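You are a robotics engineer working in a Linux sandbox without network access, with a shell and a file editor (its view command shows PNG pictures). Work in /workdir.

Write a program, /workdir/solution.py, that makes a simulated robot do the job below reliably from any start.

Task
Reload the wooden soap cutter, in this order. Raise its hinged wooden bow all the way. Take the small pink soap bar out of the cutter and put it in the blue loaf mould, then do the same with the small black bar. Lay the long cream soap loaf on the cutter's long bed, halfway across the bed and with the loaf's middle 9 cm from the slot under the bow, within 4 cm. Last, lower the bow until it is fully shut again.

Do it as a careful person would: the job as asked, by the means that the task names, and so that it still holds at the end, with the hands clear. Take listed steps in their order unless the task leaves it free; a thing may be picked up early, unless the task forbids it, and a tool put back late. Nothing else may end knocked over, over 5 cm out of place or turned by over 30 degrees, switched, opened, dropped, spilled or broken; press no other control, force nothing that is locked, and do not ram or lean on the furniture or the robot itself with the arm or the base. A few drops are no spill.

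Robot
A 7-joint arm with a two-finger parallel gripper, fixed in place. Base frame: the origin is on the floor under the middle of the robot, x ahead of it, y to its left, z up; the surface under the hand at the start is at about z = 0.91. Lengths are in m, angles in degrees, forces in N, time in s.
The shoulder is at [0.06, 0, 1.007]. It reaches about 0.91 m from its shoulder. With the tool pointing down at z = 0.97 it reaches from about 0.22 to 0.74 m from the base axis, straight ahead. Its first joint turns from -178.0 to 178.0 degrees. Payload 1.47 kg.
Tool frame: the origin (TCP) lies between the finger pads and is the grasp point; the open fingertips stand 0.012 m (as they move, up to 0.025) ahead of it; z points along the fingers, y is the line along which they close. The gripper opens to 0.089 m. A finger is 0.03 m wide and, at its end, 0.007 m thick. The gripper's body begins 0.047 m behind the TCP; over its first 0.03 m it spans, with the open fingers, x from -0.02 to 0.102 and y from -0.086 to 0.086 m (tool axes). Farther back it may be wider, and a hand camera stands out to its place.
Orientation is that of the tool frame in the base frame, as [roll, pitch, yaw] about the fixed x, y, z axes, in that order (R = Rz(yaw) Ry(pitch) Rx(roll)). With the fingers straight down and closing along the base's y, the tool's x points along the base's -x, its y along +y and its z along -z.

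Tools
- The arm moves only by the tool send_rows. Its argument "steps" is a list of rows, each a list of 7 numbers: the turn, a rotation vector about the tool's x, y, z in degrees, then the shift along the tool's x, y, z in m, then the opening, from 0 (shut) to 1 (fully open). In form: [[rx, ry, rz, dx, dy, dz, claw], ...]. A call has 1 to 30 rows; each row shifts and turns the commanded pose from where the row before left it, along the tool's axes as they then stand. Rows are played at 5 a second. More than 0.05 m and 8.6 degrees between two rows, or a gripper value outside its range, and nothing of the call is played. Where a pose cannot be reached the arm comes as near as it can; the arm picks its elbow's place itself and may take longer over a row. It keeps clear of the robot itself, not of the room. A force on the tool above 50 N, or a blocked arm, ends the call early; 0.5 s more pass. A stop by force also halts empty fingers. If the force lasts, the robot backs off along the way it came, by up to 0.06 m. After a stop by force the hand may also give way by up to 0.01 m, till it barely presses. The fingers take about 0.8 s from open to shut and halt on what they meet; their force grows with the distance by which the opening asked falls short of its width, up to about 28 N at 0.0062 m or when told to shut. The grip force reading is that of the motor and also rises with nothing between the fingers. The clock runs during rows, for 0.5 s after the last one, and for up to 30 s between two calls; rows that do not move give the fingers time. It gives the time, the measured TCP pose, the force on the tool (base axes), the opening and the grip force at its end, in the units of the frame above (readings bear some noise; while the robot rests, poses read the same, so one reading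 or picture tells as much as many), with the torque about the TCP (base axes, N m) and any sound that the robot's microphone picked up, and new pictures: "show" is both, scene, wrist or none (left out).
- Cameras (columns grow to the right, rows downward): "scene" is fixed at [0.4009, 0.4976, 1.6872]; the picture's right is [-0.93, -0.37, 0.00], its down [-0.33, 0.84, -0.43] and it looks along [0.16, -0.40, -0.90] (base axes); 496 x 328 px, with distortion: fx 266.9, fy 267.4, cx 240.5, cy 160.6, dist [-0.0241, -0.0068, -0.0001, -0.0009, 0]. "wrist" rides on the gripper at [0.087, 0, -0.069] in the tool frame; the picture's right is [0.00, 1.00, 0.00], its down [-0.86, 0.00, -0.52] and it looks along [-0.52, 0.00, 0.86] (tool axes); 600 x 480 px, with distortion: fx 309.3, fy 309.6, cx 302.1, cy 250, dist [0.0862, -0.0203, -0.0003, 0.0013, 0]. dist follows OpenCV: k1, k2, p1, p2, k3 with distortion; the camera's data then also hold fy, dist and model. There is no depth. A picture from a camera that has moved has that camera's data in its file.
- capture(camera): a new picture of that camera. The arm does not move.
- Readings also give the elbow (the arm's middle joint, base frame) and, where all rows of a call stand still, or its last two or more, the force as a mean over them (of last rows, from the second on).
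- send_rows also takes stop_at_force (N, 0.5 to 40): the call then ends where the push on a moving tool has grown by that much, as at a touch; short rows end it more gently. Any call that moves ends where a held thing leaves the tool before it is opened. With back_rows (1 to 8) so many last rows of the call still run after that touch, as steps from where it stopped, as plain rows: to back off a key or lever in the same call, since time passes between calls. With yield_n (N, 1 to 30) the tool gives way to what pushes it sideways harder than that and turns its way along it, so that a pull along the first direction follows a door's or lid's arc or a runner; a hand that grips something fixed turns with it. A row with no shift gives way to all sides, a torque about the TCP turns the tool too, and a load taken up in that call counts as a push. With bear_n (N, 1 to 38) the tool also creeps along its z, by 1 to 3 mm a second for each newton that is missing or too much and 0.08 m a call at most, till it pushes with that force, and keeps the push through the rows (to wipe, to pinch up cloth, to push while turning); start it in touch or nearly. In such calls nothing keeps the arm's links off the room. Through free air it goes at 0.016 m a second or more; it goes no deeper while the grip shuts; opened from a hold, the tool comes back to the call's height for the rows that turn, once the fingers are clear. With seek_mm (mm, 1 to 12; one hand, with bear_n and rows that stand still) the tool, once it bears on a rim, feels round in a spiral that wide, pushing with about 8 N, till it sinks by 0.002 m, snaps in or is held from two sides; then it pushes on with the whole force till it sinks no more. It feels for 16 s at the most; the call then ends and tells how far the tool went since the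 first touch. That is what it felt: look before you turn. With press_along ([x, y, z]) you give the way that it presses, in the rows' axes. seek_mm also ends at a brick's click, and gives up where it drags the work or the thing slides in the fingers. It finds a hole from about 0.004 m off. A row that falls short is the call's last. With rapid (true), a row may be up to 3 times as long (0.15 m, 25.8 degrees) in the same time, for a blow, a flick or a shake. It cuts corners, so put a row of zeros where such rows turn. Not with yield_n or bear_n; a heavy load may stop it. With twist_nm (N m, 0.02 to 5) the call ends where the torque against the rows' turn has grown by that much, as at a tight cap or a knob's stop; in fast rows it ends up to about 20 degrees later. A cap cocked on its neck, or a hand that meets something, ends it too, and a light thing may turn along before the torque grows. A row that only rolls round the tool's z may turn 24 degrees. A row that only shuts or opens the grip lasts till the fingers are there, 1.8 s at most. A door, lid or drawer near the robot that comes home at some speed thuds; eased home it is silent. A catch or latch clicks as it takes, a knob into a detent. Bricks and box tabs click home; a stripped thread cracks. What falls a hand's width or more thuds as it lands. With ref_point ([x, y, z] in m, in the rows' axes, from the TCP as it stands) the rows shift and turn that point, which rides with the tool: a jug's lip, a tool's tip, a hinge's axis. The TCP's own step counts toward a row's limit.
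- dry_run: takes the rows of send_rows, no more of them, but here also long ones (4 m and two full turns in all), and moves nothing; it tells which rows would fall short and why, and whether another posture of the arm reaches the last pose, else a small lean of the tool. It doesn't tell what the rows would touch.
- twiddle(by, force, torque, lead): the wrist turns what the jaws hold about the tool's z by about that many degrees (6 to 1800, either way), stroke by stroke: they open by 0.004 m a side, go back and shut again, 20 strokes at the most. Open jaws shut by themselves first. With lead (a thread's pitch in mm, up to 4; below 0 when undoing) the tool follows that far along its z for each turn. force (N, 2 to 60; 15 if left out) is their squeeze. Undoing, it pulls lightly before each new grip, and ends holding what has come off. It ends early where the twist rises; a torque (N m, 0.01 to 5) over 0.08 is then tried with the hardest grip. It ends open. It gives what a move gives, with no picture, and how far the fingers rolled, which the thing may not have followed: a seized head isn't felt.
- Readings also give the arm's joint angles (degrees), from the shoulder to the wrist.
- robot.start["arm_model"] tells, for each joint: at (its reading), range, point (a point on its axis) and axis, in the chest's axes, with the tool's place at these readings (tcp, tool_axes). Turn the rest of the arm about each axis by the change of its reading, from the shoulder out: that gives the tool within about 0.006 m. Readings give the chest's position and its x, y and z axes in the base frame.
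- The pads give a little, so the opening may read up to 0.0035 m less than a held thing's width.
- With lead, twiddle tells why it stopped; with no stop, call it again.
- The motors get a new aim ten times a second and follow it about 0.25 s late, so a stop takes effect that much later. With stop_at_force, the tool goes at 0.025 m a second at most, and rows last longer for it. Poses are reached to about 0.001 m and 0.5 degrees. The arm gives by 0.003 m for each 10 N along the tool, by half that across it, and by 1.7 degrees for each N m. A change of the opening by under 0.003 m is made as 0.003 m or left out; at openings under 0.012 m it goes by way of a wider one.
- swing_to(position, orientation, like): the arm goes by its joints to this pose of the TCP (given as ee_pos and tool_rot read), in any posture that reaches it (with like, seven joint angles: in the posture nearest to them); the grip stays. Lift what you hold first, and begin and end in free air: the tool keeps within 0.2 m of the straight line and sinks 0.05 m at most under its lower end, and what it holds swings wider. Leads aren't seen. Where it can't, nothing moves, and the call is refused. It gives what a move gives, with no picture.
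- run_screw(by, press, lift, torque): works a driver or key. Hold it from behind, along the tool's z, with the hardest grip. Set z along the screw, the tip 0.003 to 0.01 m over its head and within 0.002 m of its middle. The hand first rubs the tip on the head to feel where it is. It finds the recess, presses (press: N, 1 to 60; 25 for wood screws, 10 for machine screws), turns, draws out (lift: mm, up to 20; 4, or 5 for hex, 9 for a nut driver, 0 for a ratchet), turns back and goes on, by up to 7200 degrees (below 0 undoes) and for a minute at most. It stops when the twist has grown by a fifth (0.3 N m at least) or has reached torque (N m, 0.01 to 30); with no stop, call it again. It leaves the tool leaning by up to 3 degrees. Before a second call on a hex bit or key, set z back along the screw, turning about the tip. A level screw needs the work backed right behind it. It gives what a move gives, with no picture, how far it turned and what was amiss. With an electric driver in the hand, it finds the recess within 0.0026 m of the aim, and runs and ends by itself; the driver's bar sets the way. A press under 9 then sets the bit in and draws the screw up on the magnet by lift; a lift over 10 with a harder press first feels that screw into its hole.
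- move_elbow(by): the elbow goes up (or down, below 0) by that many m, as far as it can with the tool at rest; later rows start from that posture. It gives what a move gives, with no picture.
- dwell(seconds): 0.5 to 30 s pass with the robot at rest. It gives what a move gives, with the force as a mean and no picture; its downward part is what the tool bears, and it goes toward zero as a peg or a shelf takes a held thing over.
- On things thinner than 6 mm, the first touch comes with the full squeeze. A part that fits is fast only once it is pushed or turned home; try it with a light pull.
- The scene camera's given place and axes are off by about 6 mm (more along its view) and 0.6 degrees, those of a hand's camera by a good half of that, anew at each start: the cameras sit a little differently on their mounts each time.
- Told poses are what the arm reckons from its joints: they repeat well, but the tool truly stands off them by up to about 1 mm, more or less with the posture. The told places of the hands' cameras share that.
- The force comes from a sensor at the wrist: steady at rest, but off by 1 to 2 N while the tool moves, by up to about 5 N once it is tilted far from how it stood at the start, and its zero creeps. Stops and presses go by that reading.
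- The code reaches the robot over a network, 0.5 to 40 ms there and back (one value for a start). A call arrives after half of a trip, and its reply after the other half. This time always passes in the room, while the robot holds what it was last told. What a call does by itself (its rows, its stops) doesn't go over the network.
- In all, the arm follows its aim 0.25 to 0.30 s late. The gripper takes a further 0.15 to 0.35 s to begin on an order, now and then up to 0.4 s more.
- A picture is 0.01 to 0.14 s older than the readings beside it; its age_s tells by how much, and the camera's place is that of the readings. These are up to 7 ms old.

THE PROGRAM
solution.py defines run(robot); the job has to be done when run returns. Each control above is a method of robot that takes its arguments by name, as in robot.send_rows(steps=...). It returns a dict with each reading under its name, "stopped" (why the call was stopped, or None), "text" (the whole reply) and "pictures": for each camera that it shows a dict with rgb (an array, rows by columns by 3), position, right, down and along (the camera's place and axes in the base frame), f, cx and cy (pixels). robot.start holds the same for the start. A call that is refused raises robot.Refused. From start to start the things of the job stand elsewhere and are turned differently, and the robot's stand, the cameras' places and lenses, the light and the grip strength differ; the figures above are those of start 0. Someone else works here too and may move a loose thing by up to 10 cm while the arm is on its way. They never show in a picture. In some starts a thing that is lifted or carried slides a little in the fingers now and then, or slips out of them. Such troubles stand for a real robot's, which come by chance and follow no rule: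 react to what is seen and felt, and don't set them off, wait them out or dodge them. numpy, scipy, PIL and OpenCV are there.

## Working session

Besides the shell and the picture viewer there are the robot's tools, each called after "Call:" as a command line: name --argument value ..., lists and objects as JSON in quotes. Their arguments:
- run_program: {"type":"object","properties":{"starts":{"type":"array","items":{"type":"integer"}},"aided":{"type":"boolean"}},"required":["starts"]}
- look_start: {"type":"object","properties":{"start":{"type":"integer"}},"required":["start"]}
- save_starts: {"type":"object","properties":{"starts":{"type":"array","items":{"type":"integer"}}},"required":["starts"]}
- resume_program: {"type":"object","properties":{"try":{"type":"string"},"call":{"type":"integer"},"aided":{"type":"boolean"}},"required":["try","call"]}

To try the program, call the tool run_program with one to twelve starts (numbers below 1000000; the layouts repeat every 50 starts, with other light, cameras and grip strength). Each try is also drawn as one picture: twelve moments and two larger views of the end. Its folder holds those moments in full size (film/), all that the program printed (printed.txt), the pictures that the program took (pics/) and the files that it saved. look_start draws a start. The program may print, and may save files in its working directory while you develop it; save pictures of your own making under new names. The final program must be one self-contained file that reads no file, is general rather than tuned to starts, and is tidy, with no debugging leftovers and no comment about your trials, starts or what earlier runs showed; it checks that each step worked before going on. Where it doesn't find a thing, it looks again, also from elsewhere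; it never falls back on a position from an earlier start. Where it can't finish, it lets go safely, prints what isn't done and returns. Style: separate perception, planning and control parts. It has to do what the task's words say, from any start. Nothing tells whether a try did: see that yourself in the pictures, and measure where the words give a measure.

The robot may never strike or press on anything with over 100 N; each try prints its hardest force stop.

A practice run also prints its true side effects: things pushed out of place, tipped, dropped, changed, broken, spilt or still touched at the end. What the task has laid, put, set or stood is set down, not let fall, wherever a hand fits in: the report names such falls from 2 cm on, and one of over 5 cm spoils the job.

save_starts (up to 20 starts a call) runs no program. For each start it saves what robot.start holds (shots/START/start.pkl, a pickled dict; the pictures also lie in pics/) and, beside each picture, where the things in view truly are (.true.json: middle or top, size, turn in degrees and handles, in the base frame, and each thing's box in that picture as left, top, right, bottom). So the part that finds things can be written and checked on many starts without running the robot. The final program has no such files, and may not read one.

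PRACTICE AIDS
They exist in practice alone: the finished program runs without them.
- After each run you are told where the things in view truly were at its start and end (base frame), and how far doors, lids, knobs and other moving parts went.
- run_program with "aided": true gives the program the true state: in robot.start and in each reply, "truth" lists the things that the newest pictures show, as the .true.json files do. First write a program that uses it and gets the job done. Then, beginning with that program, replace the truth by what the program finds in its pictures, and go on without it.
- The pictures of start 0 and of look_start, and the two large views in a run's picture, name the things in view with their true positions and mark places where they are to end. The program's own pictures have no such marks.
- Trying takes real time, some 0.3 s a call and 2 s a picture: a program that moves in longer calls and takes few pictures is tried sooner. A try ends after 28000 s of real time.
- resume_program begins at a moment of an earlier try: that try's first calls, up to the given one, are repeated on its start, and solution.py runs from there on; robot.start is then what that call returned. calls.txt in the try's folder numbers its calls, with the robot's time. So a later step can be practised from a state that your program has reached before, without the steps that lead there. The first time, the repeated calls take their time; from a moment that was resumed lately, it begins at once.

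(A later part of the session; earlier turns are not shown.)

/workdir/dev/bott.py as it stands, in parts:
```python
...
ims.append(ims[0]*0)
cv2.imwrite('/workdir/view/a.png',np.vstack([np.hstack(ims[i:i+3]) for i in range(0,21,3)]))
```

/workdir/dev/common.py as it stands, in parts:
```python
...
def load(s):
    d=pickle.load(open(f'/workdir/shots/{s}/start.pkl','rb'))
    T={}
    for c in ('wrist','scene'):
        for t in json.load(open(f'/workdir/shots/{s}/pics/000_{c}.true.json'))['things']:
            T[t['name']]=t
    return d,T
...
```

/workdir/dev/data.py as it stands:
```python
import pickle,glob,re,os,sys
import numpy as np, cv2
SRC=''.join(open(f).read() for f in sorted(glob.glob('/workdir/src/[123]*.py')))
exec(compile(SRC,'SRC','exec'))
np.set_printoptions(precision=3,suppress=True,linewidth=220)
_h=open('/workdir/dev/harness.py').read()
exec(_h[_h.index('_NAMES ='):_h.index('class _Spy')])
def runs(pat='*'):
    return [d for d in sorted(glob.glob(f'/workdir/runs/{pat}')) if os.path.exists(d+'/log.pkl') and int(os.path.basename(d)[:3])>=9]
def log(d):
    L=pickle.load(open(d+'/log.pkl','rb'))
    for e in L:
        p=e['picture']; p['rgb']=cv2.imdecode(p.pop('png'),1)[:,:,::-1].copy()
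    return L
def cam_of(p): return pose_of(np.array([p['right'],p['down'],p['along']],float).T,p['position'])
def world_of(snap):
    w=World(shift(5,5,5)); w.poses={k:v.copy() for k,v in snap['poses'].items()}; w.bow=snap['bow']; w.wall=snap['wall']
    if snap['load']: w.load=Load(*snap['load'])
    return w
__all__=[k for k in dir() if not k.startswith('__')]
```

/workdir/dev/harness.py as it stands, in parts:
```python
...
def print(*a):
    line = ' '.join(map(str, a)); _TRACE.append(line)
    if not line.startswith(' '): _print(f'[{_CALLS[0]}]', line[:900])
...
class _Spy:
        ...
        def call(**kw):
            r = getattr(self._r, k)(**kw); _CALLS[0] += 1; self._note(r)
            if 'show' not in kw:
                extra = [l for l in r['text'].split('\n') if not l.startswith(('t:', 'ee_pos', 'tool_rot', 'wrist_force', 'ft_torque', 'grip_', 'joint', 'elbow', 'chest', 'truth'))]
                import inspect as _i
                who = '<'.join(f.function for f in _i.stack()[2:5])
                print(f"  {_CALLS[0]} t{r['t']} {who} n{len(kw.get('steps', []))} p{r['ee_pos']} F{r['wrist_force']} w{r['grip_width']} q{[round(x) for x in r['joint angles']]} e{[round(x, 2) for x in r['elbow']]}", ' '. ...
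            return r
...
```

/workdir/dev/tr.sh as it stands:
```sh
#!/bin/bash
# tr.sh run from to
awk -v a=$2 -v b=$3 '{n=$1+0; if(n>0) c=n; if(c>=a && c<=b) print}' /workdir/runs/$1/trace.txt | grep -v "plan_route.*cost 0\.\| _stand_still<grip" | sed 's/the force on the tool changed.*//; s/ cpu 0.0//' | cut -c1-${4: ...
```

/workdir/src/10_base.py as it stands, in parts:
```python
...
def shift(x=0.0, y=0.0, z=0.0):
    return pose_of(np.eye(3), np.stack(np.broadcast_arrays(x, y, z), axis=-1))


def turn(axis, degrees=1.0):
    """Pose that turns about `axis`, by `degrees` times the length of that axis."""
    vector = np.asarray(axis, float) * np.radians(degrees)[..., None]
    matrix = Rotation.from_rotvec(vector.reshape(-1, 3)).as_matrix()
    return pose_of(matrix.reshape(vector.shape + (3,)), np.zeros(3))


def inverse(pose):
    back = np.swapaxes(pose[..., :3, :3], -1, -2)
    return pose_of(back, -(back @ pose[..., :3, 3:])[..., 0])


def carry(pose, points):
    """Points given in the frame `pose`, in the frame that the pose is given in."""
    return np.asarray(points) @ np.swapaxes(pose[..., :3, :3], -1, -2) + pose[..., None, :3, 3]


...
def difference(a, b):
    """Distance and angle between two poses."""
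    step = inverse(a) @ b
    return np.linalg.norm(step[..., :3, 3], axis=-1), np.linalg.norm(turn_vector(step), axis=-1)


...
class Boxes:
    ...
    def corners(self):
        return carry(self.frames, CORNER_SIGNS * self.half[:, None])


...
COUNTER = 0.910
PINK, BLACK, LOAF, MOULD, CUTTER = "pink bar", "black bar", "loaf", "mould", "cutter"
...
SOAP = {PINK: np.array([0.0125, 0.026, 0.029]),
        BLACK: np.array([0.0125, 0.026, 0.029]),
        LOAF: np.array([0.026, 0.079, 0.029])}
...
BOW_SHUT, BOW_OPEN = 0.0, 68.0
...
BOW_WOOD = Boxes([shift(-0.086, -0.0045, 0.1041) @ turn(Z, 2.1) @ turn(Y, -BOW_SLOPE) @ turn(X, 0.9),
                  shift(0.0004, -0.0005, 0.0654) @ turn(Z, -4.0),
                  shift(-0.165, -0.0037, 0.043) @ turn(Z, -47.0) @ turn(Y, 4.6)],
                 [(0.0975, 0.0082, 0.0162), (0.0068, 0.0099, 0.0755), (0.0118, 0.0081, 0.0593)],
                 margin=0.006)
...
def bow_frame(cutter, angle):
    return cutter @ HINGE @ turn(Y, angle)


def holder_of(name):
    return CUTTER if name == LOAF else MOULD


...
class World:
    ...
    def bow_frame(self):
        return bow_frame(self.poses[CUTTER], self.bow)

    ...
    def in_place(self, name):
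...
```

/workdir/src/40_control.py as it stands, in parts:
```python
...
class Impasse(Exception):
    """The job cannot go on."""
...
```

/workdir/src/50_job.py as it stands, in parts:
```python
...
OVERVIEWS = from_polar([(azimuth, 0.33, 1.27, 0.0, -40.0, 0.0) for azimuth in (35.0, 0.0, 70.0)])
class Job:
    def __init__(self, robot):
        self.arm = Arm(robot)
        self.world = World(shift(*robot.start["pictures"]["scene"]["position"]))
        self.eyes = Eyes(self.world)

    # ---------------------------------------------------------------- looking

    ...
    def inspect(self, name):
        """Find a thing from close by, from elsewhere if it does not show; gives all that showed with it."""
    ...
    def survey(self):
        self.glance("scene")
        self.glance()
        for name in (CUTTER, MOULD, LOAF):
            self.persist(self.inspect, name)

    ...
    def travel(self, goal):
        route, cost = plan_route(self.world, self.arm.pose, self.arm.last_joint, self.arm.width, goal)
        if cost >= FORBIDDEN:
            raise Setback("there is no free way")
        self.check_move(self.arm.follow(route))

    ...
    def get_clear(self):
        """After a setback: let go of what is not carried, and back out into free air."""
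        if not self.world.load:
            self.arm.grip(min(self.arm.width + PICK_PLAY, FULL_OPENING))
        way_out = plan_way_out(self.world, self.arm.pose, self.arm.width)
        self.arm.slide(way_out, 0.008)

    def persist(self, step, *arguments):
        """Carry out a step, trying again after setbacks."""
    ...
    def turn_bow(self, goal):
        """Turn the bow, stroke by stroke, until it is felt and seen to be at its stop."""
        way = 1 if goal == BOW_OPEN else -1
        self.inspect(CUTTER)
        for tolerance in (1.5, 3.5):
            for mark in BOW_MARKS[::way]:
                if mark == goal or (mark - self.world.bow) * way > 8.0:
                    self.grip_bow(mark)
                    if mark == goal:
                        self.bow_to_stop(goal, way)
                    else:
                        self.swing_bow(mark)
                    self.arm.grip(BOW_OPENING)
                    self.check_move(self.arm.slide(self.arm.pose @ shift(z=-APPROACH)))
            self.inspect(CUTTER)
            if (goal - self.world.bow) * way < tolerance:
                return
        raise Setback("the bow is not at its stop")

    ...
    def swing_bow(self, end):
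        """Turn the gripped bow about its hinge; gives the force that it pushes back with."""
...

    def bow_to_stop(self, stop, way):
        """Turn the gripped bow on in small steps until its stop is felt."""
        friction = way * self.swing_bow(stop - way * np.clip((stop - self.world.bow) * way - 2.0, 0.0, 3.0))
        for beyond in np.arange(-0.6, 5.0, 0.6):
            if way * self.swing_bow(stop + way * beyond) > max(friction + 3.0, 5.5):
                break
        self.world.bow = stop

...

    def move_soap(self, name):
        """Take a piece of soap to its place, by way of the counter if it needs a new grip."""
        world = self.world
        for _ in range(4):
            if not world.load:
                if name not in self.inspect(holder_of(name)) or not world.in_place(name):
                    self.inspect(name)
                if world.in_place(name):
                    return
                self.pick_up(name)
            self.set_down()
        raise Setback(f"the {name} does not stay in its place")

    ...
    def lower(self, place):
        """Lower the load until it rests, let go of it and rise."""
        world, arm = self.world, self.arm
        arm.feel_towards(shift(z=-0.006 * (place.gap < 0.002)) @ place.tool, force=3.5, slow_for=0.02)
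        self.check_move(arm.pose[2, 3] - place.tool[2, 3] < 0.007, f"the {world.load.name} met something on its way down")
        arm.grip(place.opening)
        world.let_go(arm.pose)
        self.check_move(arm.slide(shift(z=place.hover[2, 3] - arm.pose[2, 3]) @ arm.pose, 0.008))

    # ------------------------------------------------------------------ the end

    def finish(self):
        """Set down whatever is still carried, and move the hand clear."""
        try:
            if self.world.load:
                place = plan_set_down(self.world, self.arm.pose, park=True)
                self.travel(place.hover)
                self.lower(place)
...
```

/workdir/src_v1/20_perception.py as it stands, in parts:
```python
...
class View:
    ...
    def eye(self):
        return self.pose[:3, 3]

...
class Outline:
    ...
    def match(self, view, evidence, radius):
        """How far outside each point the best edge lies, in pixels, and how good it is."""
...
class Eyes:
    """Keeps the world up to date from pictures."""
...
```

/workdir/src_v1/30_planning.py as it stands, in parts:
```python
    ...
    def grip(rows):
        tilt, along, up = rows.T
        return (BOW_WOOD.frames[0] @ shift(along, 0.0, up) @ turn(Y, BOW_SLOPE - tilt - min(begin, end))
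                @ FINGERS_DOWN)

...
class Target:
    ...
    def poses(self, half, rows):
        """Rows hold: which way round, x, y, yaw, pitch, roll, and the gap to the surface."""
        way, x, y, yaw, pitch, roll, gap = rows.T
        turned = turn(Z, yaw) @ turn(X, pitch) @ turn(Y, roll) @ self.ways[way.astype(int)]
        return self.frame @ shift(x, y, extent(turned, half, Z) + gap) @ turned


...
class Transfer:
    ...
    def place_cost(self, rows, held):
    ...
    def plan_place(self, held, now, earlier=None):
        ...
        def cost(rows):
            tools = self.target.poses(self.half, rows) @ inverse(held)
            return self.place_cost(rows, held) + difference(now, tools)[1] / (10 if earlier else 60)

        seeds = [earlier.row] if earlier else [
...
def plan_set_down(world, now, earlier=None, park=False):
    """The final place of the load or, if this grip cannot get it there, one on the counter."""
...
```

```bash
cd /workdir && cat > dev/pic.py <<'E'
"""pic.py RUN call [call...] -> view/a.png (pictures logged at those calls)"""
import sys,pickle,cv2,numpy as np
log=pickle.load(open(f'/workdir/runs/{sys.argv[1]}/log.pkl','rb'))
ims=[]
for c in map(int,sys.argv[2:]):
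    e=min(log,key=lambda e:abs(e['call']-c)); im=cv2.imdecode(e['picture']['png'],1); im=cv2.resize(im,(600,480)) if im.shape[1]!=600 else im
    cv2.putText(im,str(e['call']),(5,20),0,0.7,(0,255,255),2); ims.append(im)
while len(ims)%2 and len(ims)>1: ims.append(0*ims[0])
cv2.imwrite('/workdir/view/a.png',np.vstack([np.hstack(ims[i:i+2]) for i in range(0,len(ims),2)]))
E
python3 dev/pic.py 013_start29 10 45 48 60; python3 - <<'E'
import pickle
log=pickle.load(open('/workdir/runs/013_start29/log.pkl','rb'))
for e in log:
    if e['call'] in (10,31,45,48,60):
        print(e['call'])
        for k,t in e['truth'].items():
            if k not in ('pink clay soap bar','charcoal soap bar','oat soap loaf','silicone loaf mould'): print('   ',k,t.get('centre'),t.get('size'),t.get('pivot'),t.get('now'))
E
```

```text
10
    cutter bow [0.485, 0.362, 1.029] None [0.543, 0.424, 0.95] -0.0
    soap cutter bed None [0.18, 0.072] None None
    wooden soap cutter [0.431, 0.41, 0.968] [0.393, 0.211, 0.116] None None
    wing nut [0.549, 0.304, 0.964] None [0.549, 0.304, 0.956] 0.0
    distilled water bottle cap [0.573, 0.629, 1.075] [0.038, 0.037, 0.015] None None
    lid [0.474, 0.728, 1.177] [0.037, 0.037, 0.018] None None
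    caustic soda tub cap [0.665, 0.523, 0.99] [0.062, 0.061, 0.015] None None
    distilled water bottle [0.573, 0.629, 0.995] [0.072, 0.072, 0.17] None None
    caustic soda tub [0.665, 0.523, 0.952] [0.068, 0.068, 0.085] None None
    sunflower oil bottle [0.474, 0.728, 1.046] [0.08, 0.08, 0.273] None None
31
    cutter bow [0.544, 0.42, 1.066] None [0.543, 0.424, 0.95] 46.0
    soap cutter bed None [0.18, 0.072] None None
    wooden soap cutter [0.431, 0.41, 0.968] [0.393, 0.211, 0.116] None None
    distilled water bottle cap [0.573, 0.629, 1.075] [0.038, 0.037, 0.015] None None
    caustic soda tub cap [0.665, 0.523, 0.99] [0.062, 0.061, 0.015] None None
    caustic soda tub [0.665, 0.523, 0.952] [0.068, 0.068, 0.085] None None
    distilled water bottle [0.573, 0.629, 0.995] [0.072, 0.072, 0.17] None None
    lid [0.474, 0.728, 1.177] [0.037, 0.037, 0.018] None None
    dial [0.812, 0.32, 0.958] None [0.812, 0.32, 0.949] 0.0
    sunflower oil bottle [0.474, 0.728, 1.046] [0.08, 0.08, 0.273] None None
    kitchen timer [0.812, 0.32, 0.927] [0.062, 0.062, 0.034] None None
45
    cutter bow [0.577, 0.455, 1.06] None [0.547, 0.43, 0.95] 66.6
    soap cutter bed None [0.18, 0.072] None None
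    wooden soap cutter [0.435, 0.414, 0.968] [0.393, 0.211, 0.116] None None
    wing nut [0.554, 0.309, 0.964] None [0.554, 0.309, 0.956] 0.0
    distilled water bottle cap [0.573, 0.629, 1.075] [0.038, 0.037, 0.015] None None
    lid [0.474, 0.728, 1.177] [0.037, 0.037, 0.018] None None
    caustic soda tub cap [0.673, 0.532, 0.99] [0.062, 0.061, 0.015] None None
    distilled water bottle [0.573, 0.629, 0.995] [0.072, 0.072, 0.17] None None
    sunflower oil bottle [0.474, 0.728, 1.046] [0.08, 0.08, 0.273] None None
    caustic soda tub [0.673, 0.532, 0.952] [0.068, 0.068, 0.085] None None
48
    cutter bow [0.577, 0.455, 1.06] None [0.547, 0.43, 0.95] 66.6
    soap cutter bed None [0.18, 0.072] None None
    distilled water bottle cap [0.573, 0.629, 1.075] [0.038, 0.037, 0.015] None None
    caustic soda tub cap [0.673, 0.532, 0.99] [0.062, 0.061, 0.015] None None
    wooden soap cutter [0.435, 0.414, 0.968] [0.393, 0.211, 0.116] None None
    caustic soda tub [0.673, 0.532, 0.952] [0.068, 0.068, 0.085] None None
    distilled water bottle [0.573, 0.629, 0.995] [0.072, 0.072, 0.17] None None
    lid [0.474, 0.728, 1.177] [0.037, 0.037, 0.018] None None
    sunflower oil bottle [0.474, 0.728, 1.046] [0.08, 0.08, 0.273] None None
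    dial [0.812, 0.32, 0.958] None [0.812, 0.32, 0.949] 0.0
    kitchen timer [0.812, 0.32, 0.927] [0.062, 0.062, 0.034] None None
    microwave plug [0.967, 0.359, 1.1] [0.036, 0.04, 0.043] None None
60
    cutter bow [0.579, 0.458, 1.058] None [0.547, 0.43, 0.95] 68.0
    soap cutter bed None [0.18, 0.072] None None
    wooden soap cutter [0.435, 0.414, 0.968] [0.393, 0.211, 0.116] None None
    wing nut [0.556, 0.31, 0.964] None [0.556, 0.31, 0.956] 0.0
    distilled water bottle cap [0.573, 0.629, 1.075] [0.038, 0.037, 0.015] None None
    lid [0.474, 0.728, 1.177] [0.037, 0.037, 0.018] None None
    caustic soda tub cap [0.676, 0.534, 0.99] [0.062, 0.061, 0.015] None None
    distilled water bottle [0.573, 0.629, 0.995] [0.072, 0.072, 0.17] None None
    sunflower oil bottle [0.474, 0.728, 1.046] [0.08, 0.08, 0.273] None None
    caustic soda tub [0.676, 0.534, 0.952] [0.068, 0.068, 0.085] None None
```

View /workdir/view/a.png

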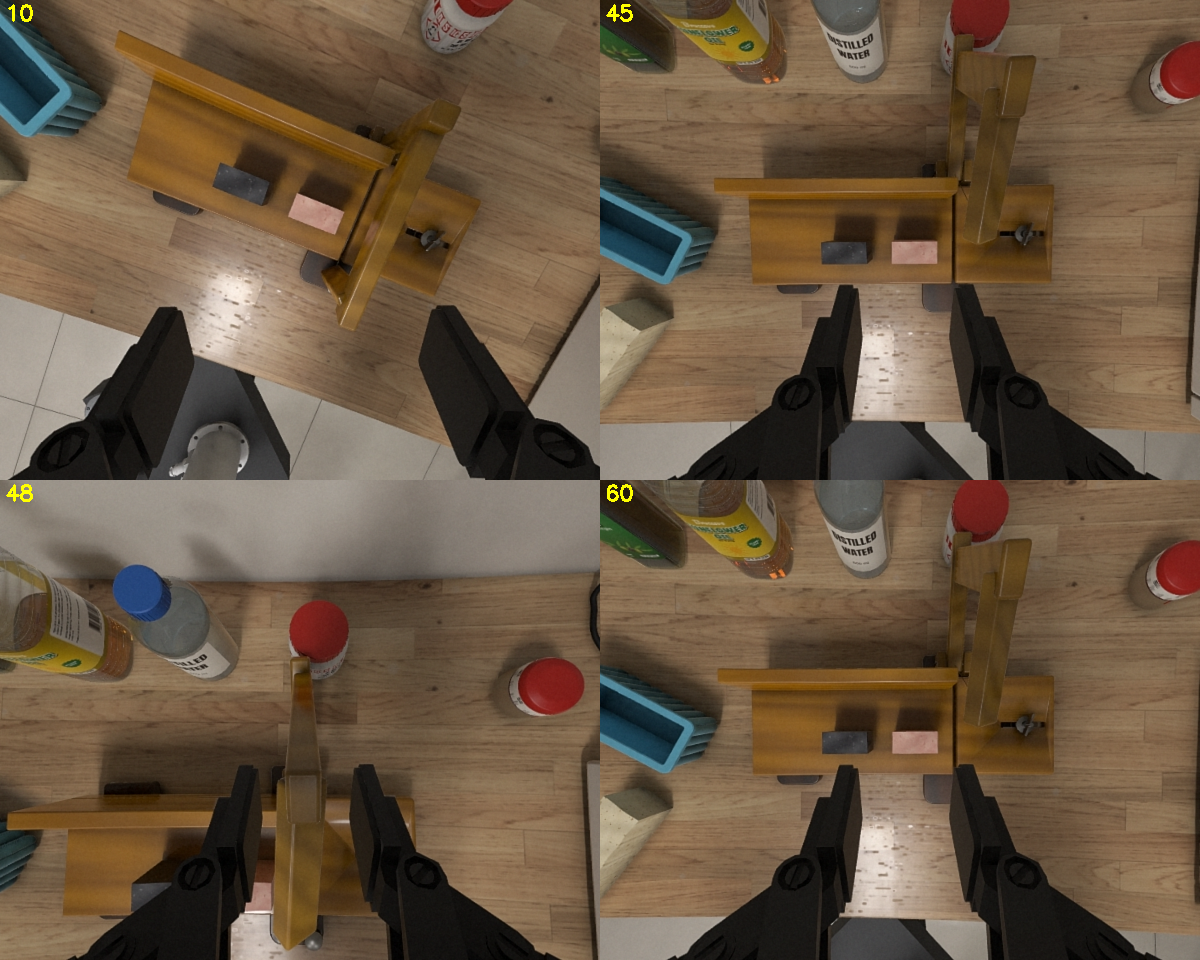

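```bash
cd /workdir && ls shots | head -50 | tr '\n' ' '; cat dev/strip.py | head -40; python3 - <<'E'
import json,glob,pickle,re,numpy as np
exec(open('/workdir/src/10_base.py').read())
things={}
for s in range(40):
    T={}
    for f in glob.glob(f'/workdir/shots/{s}/**/*.true.json',recursive=True):
        d=json.load(open(f)); d=d if isinstance(d,list) else d.get('things',d)
        for t in d: T[(t['name'],tuple(np.round(t.get('centre',[0,0,0]),1)))]=t
    for f in glob.glob(f'/workdir/runs/*_start{s}/log.pkl'):
        try: log=pickle.load(open(f,'rb'))
        except Exception: continue
        for e in log[:6]:
            if isinstance(e,dict) and 'truth' in e:
                for t in e['truth'].values(): T.setdefault((t['name'],tuple(np.round(t.get('centre',[0,0,0]),1))),t)
    b=[t for t in T.values() if t['name']=='cutter bow']
    if not b: print(s,'no bow'); continue
    b=b[0]; ax=b['axis']; c=shift(*b['pivot'][:2],COUNTER)@turn(Z,np.degrees(np.arctan2(-ax[0],ax[1])))
    out=[]
    for t in T.values():
        if 'size' in t and 'centre' in t and not any(k in t['name'] for k in('soap','cutter','mould','cap','lid')):
            p=carry(inverse(c),[t['centre']])[0]; r=max(t['size'][:2])/2
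            if p[0]>0 and abs(p[1])<r+0.04 and p[0]-r<0.3: out.append(f"{t['name']} front {p[0]-r:.3f} y {p[1]:.3f} r {r:.3f} top {p[2]+t['size'][2]/2:.3f}")
    print(s,out)
for a in (55,60,65,68):
    print(a,np.round(carry(bow_frame(np.eye(4),a),BOW_WOOD.corners()[1])[:,[0,2]][[1,5]],3).tolist(),np.round(carry(bow_frame(np.eye(4),a),BOW_WOOD.corners()[0])[:,[0,2]][[4,5]],3).tolist())
E
```

```text
0 1 10 11 12 13 14 15 16 17 18 19 2 20 21 22 23 24 25 26 27 28 29 3 30 31 32 33 34 35 36 37 38 39 4 5 6 7 8 9 from data import *
from plantest import truth_world
H=[.262,.192,.301,.268,.258,.258,.251,.226,.295,.198,.312,.203,.262,.248,.325,.31,.32,.258,.302,.262,.262,.168,.262,.258,.199,.298,.258,.258,.202,.258,.258,.255,.251,.254,.307,.264,.248,.316,.318,.208]
def real_world(s):
    w=truth_world(s); w.wall=w.poses[CUTTER]@shift(H[s]); return w
if __name__=='__main__':
  for s in np.argsort(H)[:26]:
    w=real_world(s); tall=Boxes.spanning((-0.135,0.1,-2,2,0,0.28)).at(w.wall); out=f'{s} {H[s]}'
    for a,b in ((24,47),(47,68)):
        g,c=plan_stroke(w,a,b); t=bow_frame(w.poses[CUTTER],b)@g; h=hand(0.045).at(t); n=len(h.half)
        gaps=box_gaps(h.frames,h.half,np.repeat(tall.frames,n,0),np.repeat(tall.half,n,0))
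        out+=f' | c{c:.1f} tilt {np.degrees(np.arccos(-t[2,2])):.0f} fingers {gaps[:8].min():.3f} body {gaps[8:].min():.3f}'
    bw=BOW_WOOD.at(bow_frame(w.poses[CUTTER],68)); print(out,'bow',box_gaps(bw.frames,bw.half,np.repeat(tall.frames,3,0),np.repeat(tall.half,3,0)))Traceback (most recent call last):
  File "<stdin>", line 14, in <module>
AttributeError: 'list' object has no attribute 'values'
```

```bash
cd /workdir && cat > dev/behind.py <<'E'
import json,glob,pickle,re,numpy as np
exec(open('/workdir/src/10_base.py').read())
for s in range(40):
    T={}
    for f in glob.glob(f'/workdir/shots/{s}/**/*.true.json',recursive=True):
        d=json.load(open(f)); d=d if isinstance(d,list) else d.get('things',d)
        for t in d: T[t['name']]=t
    for f in glob.glob(f'/workdir/runs/*_start{s}/log.pkl'):
        try: log=pickle.load(open(f,'rb'))
        except Exception: continue
        for e in log[:6]:
            if isinstance(e,dict) and isinstance(e.get('truth'),dict):
                for t in e['truth'].values(): T.setdefault(t['name'],t)
    b=T.get('cutter bow')
    if not b: print(s,'no bow'); continue
    ax=b['axis']; c=shift(*b['pivot'][:2],COUNTER)@turn(Z,np.degrees(np.arctan2(-ax[0],ax[1])))
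    out=[]
    for t in T.values():
        if 'size' in t and 'centre' in t and not any(k in t['name'] for k in('soap','cutter','mould','cap','lid')):
            p=carry(inverse(c),[t['centre']])[0]; r=max(t['size'][:2])/2
            if p[0]>0 and abs(p[1])<r+0.06 and p[0]-r<0.3: out.append(f"{t['name']} front {p[0]-r:.3f} y {p[1]:.3f} r {r:.3f} top {p[2]+t['size'][2]/2:.3f}")
    print(s,out)
for a in (55,60,65,68):
    print(a,np.round(carry(bow_frame(np.eye(4),a),BOW_WOOD.corners()[1])[:,[0,2]][[1,5]],3).tolist(),np.round(carry(bow_frame(np.eye(4),a),BOW_WOOD.corners()[0])[:,[0,2]][[4,5]],3).tolist())
E
python3 dev/behind.py
```

```text
0 ['distilled water bottle front 0.130 y 0.051 r 0.036 top 0.170', 'caustic soda tub front 0.122 y -0.089 r 0.034 top 0.084']
1 ['caustic soda tub front 0.056 y -0.044 r 0.034 top 0.084']
2 ['caustic soda tub front 0.163 y -0.044 r 0.034 top 0.084']
3 ['distilled water bottle front 0.130 y 0.030 r 0.036 top 0.170']
4 []
5 ['distilled water bottle front 0.130 y 0.062 r 0.036 top 0.170', 'caustic soda tub front 0.122 y -0.078 r 0.034 top 0.084']
6 []
7 ['caustic soda tub front 0.090 y -0.044 r 0.034 top 0.084']
8 ['distilled water bottle front 0.163 y 0.095 r 0.036 top 0.170', 'caustic soda tub front 0.155 y -0.045 r 0.034 top 0.084']
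9 ['caustic soda tub front 0.058 y -0.044 r 0.034 top 0.084']
10 ['distilled water bottle front 0.184 y 0.095 r 0.036 top 0.170']
11 ['caustic soda tub front 0.073 y -0.044 r 0.034 top 0.084']
12 []
13 ['distilled water bottle front 0.130 y 0.058 r 0.036 top 0.170', 'caustic soda tub front 0.122 y -0.082 r 0.034 top 0.084']
14 []
15 []
16 []
17 ['distilled water bottle front 0.130 y -0.003 r 0.036 top 0.170']
18 []
19 []
20 []
21 ['caustic soda tub front 0.028 y -0.044 r 0.034 top 0.084']
22 []
23 []
24 ['caustic soda tub front 0.067 y -0.044 r 0.034 top 0.084']
25 []
26 []
27 []
28 ['caustic soda tub front 0.062 y -0.044 r 0.034 top 0.084']
29 ['caustic soda tub front 0.122 y -0.016 r 0.034 top 0.084']
30 []
31 []
32 []
33 ['distilled water bottle front 0.130 y -0.009 r 0.036 top 0.170']
34 []
35 []
36 []
37 ['distilled water bottle front 0.185 y 0.095 r 0.036 top 0.170']
38 ['distilled water bottle front 0.190 y 0.095 r 0.036 top 0.170']
39 ['distilled water bottle front 0.076 y 0.095 r 0.036 top 0.170', 'caustic soda tub front 0.069 y -0.045 r 0.034 top 0.084']
55 [[0.111, 0.127], [0.119, 0.115]] [[0.087, 0.085], [0.111, 0.106]]
60 [[0.118, 0.117], [0.125, 0.105]] [[0.09, 0.077], [0.117, 0.096]]
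65 [[0.125, 0.106], [0.13, 0.094]] [[0.093, 0.069], [0.121, 0.086]]
68 [[0.128, 0.099], [0.133, 0.087]] [[0.094, 0.064], [0.123, 0.079]]
```

```bash
cd /workdir && python3 - <<'E'
def sub(f,a,b):
    s=open(f).read(); assert s.count(a)==1,(f,a,s.count(a)); open(f,'w').write(s.replace(a,b))
J='src/50_job.py'
sub(J,'for tolerance in (1.5, 3.5):','for push, tolerance in ((2.2, 1.5), (4.0, 3.5)):')
sub(J,'self.bow_to_stop(goal, way)','self.bow_to_stop(goal, way, push)')
sub(J,'''    def bow_to_stop(self, stop, way):
        """Turn the gripped bow on in small steps until its stop is felt."""''','''    def bow_to_stop(self, stop, way, push):
        """Turn the gripped bow on in small steps until it pushes back harder by `push`."""''')
sub(J,'''        for beyond in np.arange(-0.6, 5.0, 0.6):
            if way * self.swing_bow(stop + way * beyond) > max(friction + 3.0, 5.5):''','''        for beyond in np.linspace(0.0, 3.0, 6):
            if way * self.swing_bow(stop + way * beyond) > friction + push:''')
sub(J,'''    def move_soap(self, name):
        """Take a piece of soap to its place, by way of the counter if it needs a new grip."""
        world = self.world
        for _ in range(4):
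            if not world.load:
                if name not in self.inspect(holder_of(name)) or not world.in_place(name):
                    self.inspect(name)
                if world.in_place(name):
                    return
''','''    def is_in_place(self, name):
        """Look whether a piece of soap is in its place, and find it if it is not."""
        if name not in self.inspect(holder_of(name)) or not self.world.in_place(name):
            self.inspect(name)
        return self.world.in_place(name)

    def move_soap(self, name):
        """Take a piece of soap to its place, by way of the counter if it needs a new grip."""
        for _ in range(4):
            if not self.world.load:
                if self.is_in_place(name):
                    return
''')
s=open(J).read()
i=s.index('    # ------------------------------------------------------------------ the end')
s=s[:i]+'''    # ---------------------------------------------------------- the whole job

    def steps_for(self, names):
        return [("raise the bow", self.turn_bow, BOW_OPEN),
                *((f"move the {name} to the {holder_of(name)}", self.move_soap, name) for name in names),
                ("shut the bow", self.turn_bow, BOW_SHUT)]

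    def reload(self):
        """Take the steps in their order, look the result over, and mend it once if need be."""
        self.survey()
        for _ in range(2):
            while self.steps:
                self.persist(*self.steps[0][1:])
                self.steps.pop(0)
            astray = [name for name in SOAP if not self.persist(self.is_in_place, name)]
            if not astray:
                return
            self.steps = self.steps_for(astray)
        raise Impasse("the soap does not stay in its place")

    def finish(self):
        """Set down whatever is still carried, and move the hand clear."""
        try:
            if self.world.load:
                place = plan_set_down(self.world, self.arm.pose, park=True)
                self.travel(place.hover)
                self.lower(place)
            self.travel(OVERVIEWS[0])
        except Setback:
            self.get_clear()


def run(robot):
    job = Job(robot)
    try:
        job.reload()
        print("The cutter is reloaded.")
    except (Impasse, robot.Refused) as reason:
        undone = "; ".join(step[0] for step in job.steps) or "the last check"
        print(f"Stopped, as {reason}. Not done: {undone}.")
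    job.finish()
'''
open(J,'w').write(s)
sub(J,'''        self.eyes = Eyes(self.world)
''','''        self.eyes = Eyes(self.world)
        self.steps = self.steps_for((PINK, BLACK, LOAF))
''')
sub('src/30_planning.py','''            tools = self.target.poses(self.half, rows) @ inverse(held)
            return self.place_cost(rows, held) + difference(now, tools)[1] / (10 if earlier else 60)
''','''            turning = difference(now, self.target.poses(self.half, rows) @ inverse(held))[1]
            if not earlier:
                return self.place_cost(rows, held) + turning / 60
            straying = np.linalg.norm(rows[:, 1:3] - earlier.row[1:3], axis=1)
            return self.place_cost(rows, held) + turning / 10 + (straying / 0.012) ** 2
''')
E
cat > dev/misses.py <<'E'
"""misses.py GLOB: wanted things not found, big errors, retries"""
import sys,glob,re
n=m=0
for f in sorted(glob.glob(f'/workdir/runs/{sys.argv[1]}/trace.txt')):
    for l in open(f):
        g=re.match(r'\s+(\d+) see (\w+) in (\w+) want ([\w ]+):(.*) bow ',l)
        if not g: continue
        n+=1; c,cam,who,want,rest=g.groups()
        bad=want!='None' and not re.search(want+r'[\[(]',rest)
        for name,x,y,z,d in re.findall(r'(\w+ ?\w*)\[(-?\d+) (-?\d+) (-?\d+) (-?\d+)d\]',rest):
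            e=max(abs(int(x)),abs(int(y)),abs(int(z)))
            if cam=='wrist' and who!='survey' and (e>(4 if name.strip()==want else 9) or abs(int(d))>5): bad=True
        h=re.search(r'held err \[([^\]]*)\]',rest)
        if h and max(abs(float(x)) for x in h.group(1).split())>4: bad=True
        if bad: m+=1; print(f.split('/')[-2],l.strip()[:200])
print(m,'of',n)
E
python3 dev/misses.py '01[23]*'; dev/tr.sh 013_start9 82 100 200; dev/tr.sh 013_start13 76 82 200;  dev/tr.sh 013_start13 112 130 200
```

```text
012_start21 4 see wrist in inspect want cutter: black bar[-0 -1 -1 0d] cutter[-0 -0 -0 0d] loaf[1 -1 0 1d] pink bar[-1 -3 -4 -53d] bow 0.6/-0.0 cpu 1.2
013_start33 4 see wrist in inspect want cutter: black bar[1 -0 -0 0d] cutter[0 -0 -0 -0d] loaf[2 -0 -0 -1d] pink bar[2 -2 -3 53d] bow 0.1/-0.0 cpu 1.4
013_start33 6 see wrist in inspect want mould: cutter[0 -0 -0 -0d] bow 0.1/-0.0 cpu 0.5
013_start33 13 see wrist in inspect want cutter: black bar[0 -1 -1 0d] cutter[-1 -0 -0 0d] loaf[0 -1 -0 -0d] pink bar[1 -2 -4 53d] bow 0.3/-0.0 cpu 1.4
013_start33 87 see wrist in set_down want mould: held err [-0. -1. -3.] bow 68.0/68.0 cpu 0.3
013_start33 90 see wrist in set_down want mould: loaf[0 -1 -1 -0d] held err [ 1. -1. -2.] bow 68.0/68.0 cpu 0.2
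013_start8 116 see wrist in approach want cutter: bow 67.5/68.0 cpu 0.9
013_start9 81 see wrist in pick_up want None: held err [-0.  0. 20.] bow 67.8/68.0 cpu 0.3
013_start9 83 see wrist in set_down want mould: held err [4. 3. 5.] bow 67.8/68.0 cpu 0.5
9 of 568
  82 t182.8 travel<set_down<move_soap n11 p[0.1444, 0.5964, 1.0479] F[2.2, 0.4, -0.6] w0.0518 q[88, 26, -8, 69, 4, 84, 54] e[0.08, 0.18, 1.25] 
    83 see wrist in set_down want mould: held err [4. 3. 5.] bow 67.8/68.0 cpu 0.5
  84 t186.6 travel<inspect<set_down n6 p[0.0737, 0.5888, 1.1086] F[0.4, 0.5, -1.6] w0.0518 q[96, 19, -5, 72, -8, 83, 54] e[0.05, 0.14, 1.27] 
    85 see wrist in inspect want mould: mould[-0 -0 -0 0d] pink bar[-1 -1 1 2d] held err [ 0. -0. -0.] bow 67.8/68.0 cpu 0.5
  86 t190.9 travel<set_down<move_soap n8 p[0.1443, 0.598, 1.0487] F[0.2, 0.4, -1.6] w0.0518 q[86, 27, -6, 68, 3, 85, 55] e[0.08, 0.18, 1.25] 
    plan_set_down: row [ 0.      0.0006 -0.0314 10.3386  0.      0.      0.    ] cost 2.1 tilt 1 z 0.9888 open 0.0582 parked False cpu 0.3
Trying again: the place for the black bar is not where it was.
  87 t192.7 slide<get_clear<persist n5 p[0.1443, 0.5975, 1.079] F[0.3, 0.5, -1.1] w0.0518 q[86, 28, -6, 61, 3, 91, 55] e[0.08, 0.18, 1.24] 
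    plan_set_down: row [ 0.     -0.0025 -0.0317  1.8748  0.      0.      0.    ] cost 0.4 tilt 1 z 0.9888 open 0.0604 parked False cpu 0.5
  88 t194.7 travel<set_down<move_soap n7 p[0.0997, 0.5852, 1.073] F[0.5, 0.2, -0.4] w0.0155 q[91, 24, -7, 69, 2, 88, 75] e[0.06, 0.16, 1.25] stopped in row 5: the held thing left the tool; the command
Trying again: the black bar slipped out of the fingers.
  89 t196.1 grip<get_clear<persist n1 p[0.0996, 0.5853, 1.0733] F[0.6, 0.4, -0.4] w0.031 q[91, 24, -6, 69, 2, 88, 75] e[0.06, 0.16, 1.25] mean force: [0.52, 0.49, -0.44]
  90 t197.7 slide<get_clear<persist n5 p[0.0992, 0.5848, 1.1032] F[0.3, 0.4, -0.5] w0.031 q[90, 25, -6, 61, 2, 94, 75] e[0.06, 0.17, 1.25] 
  91 t200.0 travel<inspect<move_soap n8 p[0.0391, 0.5759, 1.1024] F[0.3, 0.2, -0.3] w0.031 q[100, 11, -2, 85, -17, 75, 64] e[0.04, 0.11, 1.28] 
    92 see wrist in inspect want mould: black bar[-0 -0 0 0d] mould[-0 -0 -0 0d] pink bar[-1 -1 0 2d] bow 67.8/68.0 cpu 1.7
  93 t204.1 travel<inspect<move_soap n5 p[0.117, 0.5686, 1.0784] F[0.3, 0.5, -0.2] w0.031 q[93, 8, -4, 93, -16, 67, 56] e[0.06, 0.09, 1.29] 
    94 see wrist in inspect want black bar: black bar[-0 -0 0 0d] mould[-0 -0 -0 0d] pink bar[-1 -1 0 2d] bow 67.8/68.0 cpu 1.0
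    plan_pick: axis 1 cost 9.1 tilt 28 cpu 3.0
  95 t210.3 grip<pick_up<move_soap n1 p[0.1166, 0.5687, 1.0784] F[0.1, 0.5, -0.1] w0.067 q[93, 8, -4, 93, -16, 67, 56] e[0.06, 0.09, 1.29] mean force: [0.13, 0.43, -0.19]
  96 t217.0 travel<approach<pick_up n28 p[0.2211, 0.6069, 0.9882] F[-0.1, 0.2, 0.1] w0.067 q[64, 48, 2, 46, 24, 99, -116] e[0.17, 0.23, 1.16] 
    97 see wrist in approach want black bar: black bar[0 -1 1 0d] bow 67.8/68.0 cpu 1.9
  98 t220.7 slide<reach_for<pick_up n2 p[0.2179, 0.6069, 0.9829] F[0.3, 0.3, -0.4] w0.067 q[64, 46, 2, 49, 24, 97, -117] e[0.17, 0.22, 1.17] 
  99 t224.4 feel_towards<reach_for<pick_up n14 p[0.1921, 0.6053, 0.9342] F[0.4, 0.3, -0.4] w0.067 q[67, 42, 2, 64, 24, 87, -118] e[0.15, 0.22, 1.19] 
  100 t226.3 grip<reach_for<pick_up n1 p[0.1929, 0.6056, 0.9371] F[1.2, 0.8, 3.8] w0.0518 q[66, 42, 2, 64, 24, 87, -118] e[0.15, 0.22, 1.19] mean force: [1.01, 0.64, 2.65]
  76 t167.8 slide<reach_for<pick_up n2 p[0.5464, 0.1153, 1.0638] F[0.5, 0.5, 0.5] w0.0673 q[35, -20, -18, 134, -30, 33, 37] e[0.03, -0.04, 1.3] 
  77 t171.5 feel_towards<reach_for<pick_up n14 p[0.5789, 0.1137, 1.0186] F[0.4, 0.3, 0.6] w0.0673 q[34, -10, -21, 133, -29, 24, 37] e[0.07, -0.02, 1.3] 
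  78 t173.2 grip<reach_for<pick_up n1 p[0.5789, 0.1137, 1.0187] F[0.5, 0.2, 0.6] w0.052 q[34, -10, -21, 133, -29, 24, 37] e[0.07, -0.02, 1.3] mean force: [0.47, 0.34, 0.7]
  79 t174.7 slide<pick_up<move_soap n7 p[0.5784, 0.114, 1.0681] F[0.3, 0.3, 0.5] w0.0391 q[35, -14, -20, 128, -26, 32, 33] e[0.05, -0.03, 1.3] stopped in row 5: the held thing left the tool; the comma
Trying again: the black bar slipped out of the fingers.
  80 t176.2 grip<get_clear<persist n1 p[0.5784, 0.1141, 1.068] F[0.5, 0.3, 0.5] w0.0541 q[35, -14, -20, 128, -26, 32, 33] e[0.05, -0.03, 1.3] mean force: [0.48, 0.33, 0.44]
  81 t177.8 slide<get_clear<persist n5 p[0.5783, 0.1136, 1.0978] F[0.5, 0.2, 0.4] w0.0541 q[36, -15, -19, 124, -24, 37, 31] e[0.05, -0.03, 1.3] 
  82 t180.7 travel<inspect<move_soap n11 p[0.6924, 0.3509, 1.0876] F[0.4, 0.1, 0.5] w0.0541 q[42, 28, -12, 72, -16, 50, 40] e[0.21, 0.12, 1.24] 
  112 t251.3 slide<pick_up<move_soap n7 p[0.3764, 0.4334, 1.011] F[0.1, 0.1, -4.5] w0.052 q[44, 12, 12, 95, -3, 73, -11] e[0.13, 0.08, 1.28] 
    113 see wrist in pick_up want None: held err [-1. -0. -1.] bow 68.1/68.0 cpu 0.2
    plan_set_down: row [ 4.  0. -0.  0.  0.  0.  0.] cost 0.7 tilt 1 z 0.9950 open 0.0560 parked False cpu 0.4
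  114 t254.7 travel<set_down<move_soap n16 p[0.4895, 0.3234, 1.0201] F[0.2, 0.3, 0.6] w0.0177 q[32, 12, 6, 94, -2, 74, -37] e[0.15, 0.06, 1.28] stopped in row 7: the held thing left the tool; the comm
Trying again: the loaf slipped out of the fingers.
  115 t256.1 grip<get_clear<persist n1 p[0.4894, 0.3233, 1.0203] F[-0.1, 0.1, 0.3] w0.0323 q[32, 12, 6, 94, -2, 75, -37] e[0.15, 0.06, 1.28] mean force: [-0.09, 0.11, 0.36]
  116 t258.3 slide<get_clear<persist n8 p[0.4893, 0.3239, 1.0696] F[0.1, 0.2, 0.5] w0.0323 q[32, 12, 6, 85, -2, 83, -37] e[0.15, 0.06, 1.28] 
  117 t261.8 travel<inspect<move_soap n14 p[0.59, 0.0175, 1.2621] F[0.3, 0.3, 0.3] w0.0323 q[7, 7, -11, 64, 12, 92, -35] e[0.15, -0.0, 1.29] 
    118 see wrist in inspect want cutter: cutter[-1 -2 -0 0d] bow 68.0/68.0 cpu 1.3
  119 t267.2 travel<inspect<move_soap n14 p[0.4415, 0.2951, 1.0969] F[0.2, 0.2, 0.4] w0.0323 q[25, -15, 13, 117, 1, 58, 4] e[0.03, 0.0, 1.3] 
    120 see wrist in inspect want loaf: loaf[-1 -1 -0 0d] bow 68.0/68.0 cpu 0.5
    plan_pick: axis 0 cost 0.2 tilt 1 cpu 1.0
  121 t270.9 grip<pick_up<move_soap n1 p[0.4419, 0.2951, 1.097] F[0.3, 0.3, 0.5] w0.0673 q[25, -14, 12, 117, 1, 58, 4] e[0.03, -0.0, 1.3] mean force: [0.29, 0.28, 0.45]
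  122 t273.5 travel<approach<pick_up n10 p[0.4403, 0.3796, 1.0103] F[0.1, 0.2, 0.3] w0.0673 q[30, 12, 17, 96, -3, 72, -24] e[0.15, 0.07, 1.28] 
    123 see wrist in approach want loaf: loaf[-0 -0 -1 0d] bow 68.0/68.0 cpu 0.4
  124 t275.7 slide<reach_for<pick_up n2 p[0.4404, 0.3806, 1.0055] F[0.0, 0.2, 0.3] w0.0673 q[30, 12, 17, 96, -4, 72, -24] e[0.15, 0.07, 1.28] 
  125 t279.4 feel_towards<reach_for<pick_up n14 p[0.4406, 0.3803, 0.9492] F[0.0, 0.1, 0.5] w0.0673 q[30, 14, 17, 103, -4, 63, -23] e[0.16, 0.07, 1.28] 
  126 t281.3 grip<reach_for<pick_up n1 p[0.4402, 0.3805, 0.9499] F[-1.2, -0.4, 0.6] w0.052 q[30, 14, 17, 103, -4, 63, -23] e[0.16, 0.07, 1.28] mean force: [-0.05, 0.01, 0.88]
  127 t283.3 slide<pick_up<move_soap n8 p[0.4401, 0.3811, 1.0093] F[-0.1, 0.2, -0.2] w0.0119 q[30, 12, 17, 96, -4, 72, -24] e[0.15, 0.07, 1.28] stopped in row 8: the held thing left the tool; the comm
Trying again: the loaf slipped out of the fingers.
  128 t284.6 grip<get_clear<persist n1 p[0.4403, 0.3807, 1.0094] F[0.2, 0.1, 0.4] w0.0269 q[30, 12, 17, 96, -4, 72, -24] e[0.15, 0.07, 1.28] mean force: [0.11, 0.11, 0.34]
  129 t287.0 slide<get_clear<persist n9 p[0.4398, 0.3812, 1.0703] F[0.0, 0.1, 0.2] w0.0269 q[30, 12, 18, 86, -4, 82, -24] e[0.15, 0.07, 1.28] 
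  130 t290.9 travel<inspect<move_soap n16 p[0.5926, 0.0175, 1.2616] F[0.3, 0.4, 0.2] w0.0269 q[0, 8, -4, 64, 11, 93, -34] e[0.15, -0.0, 1.29] 
```

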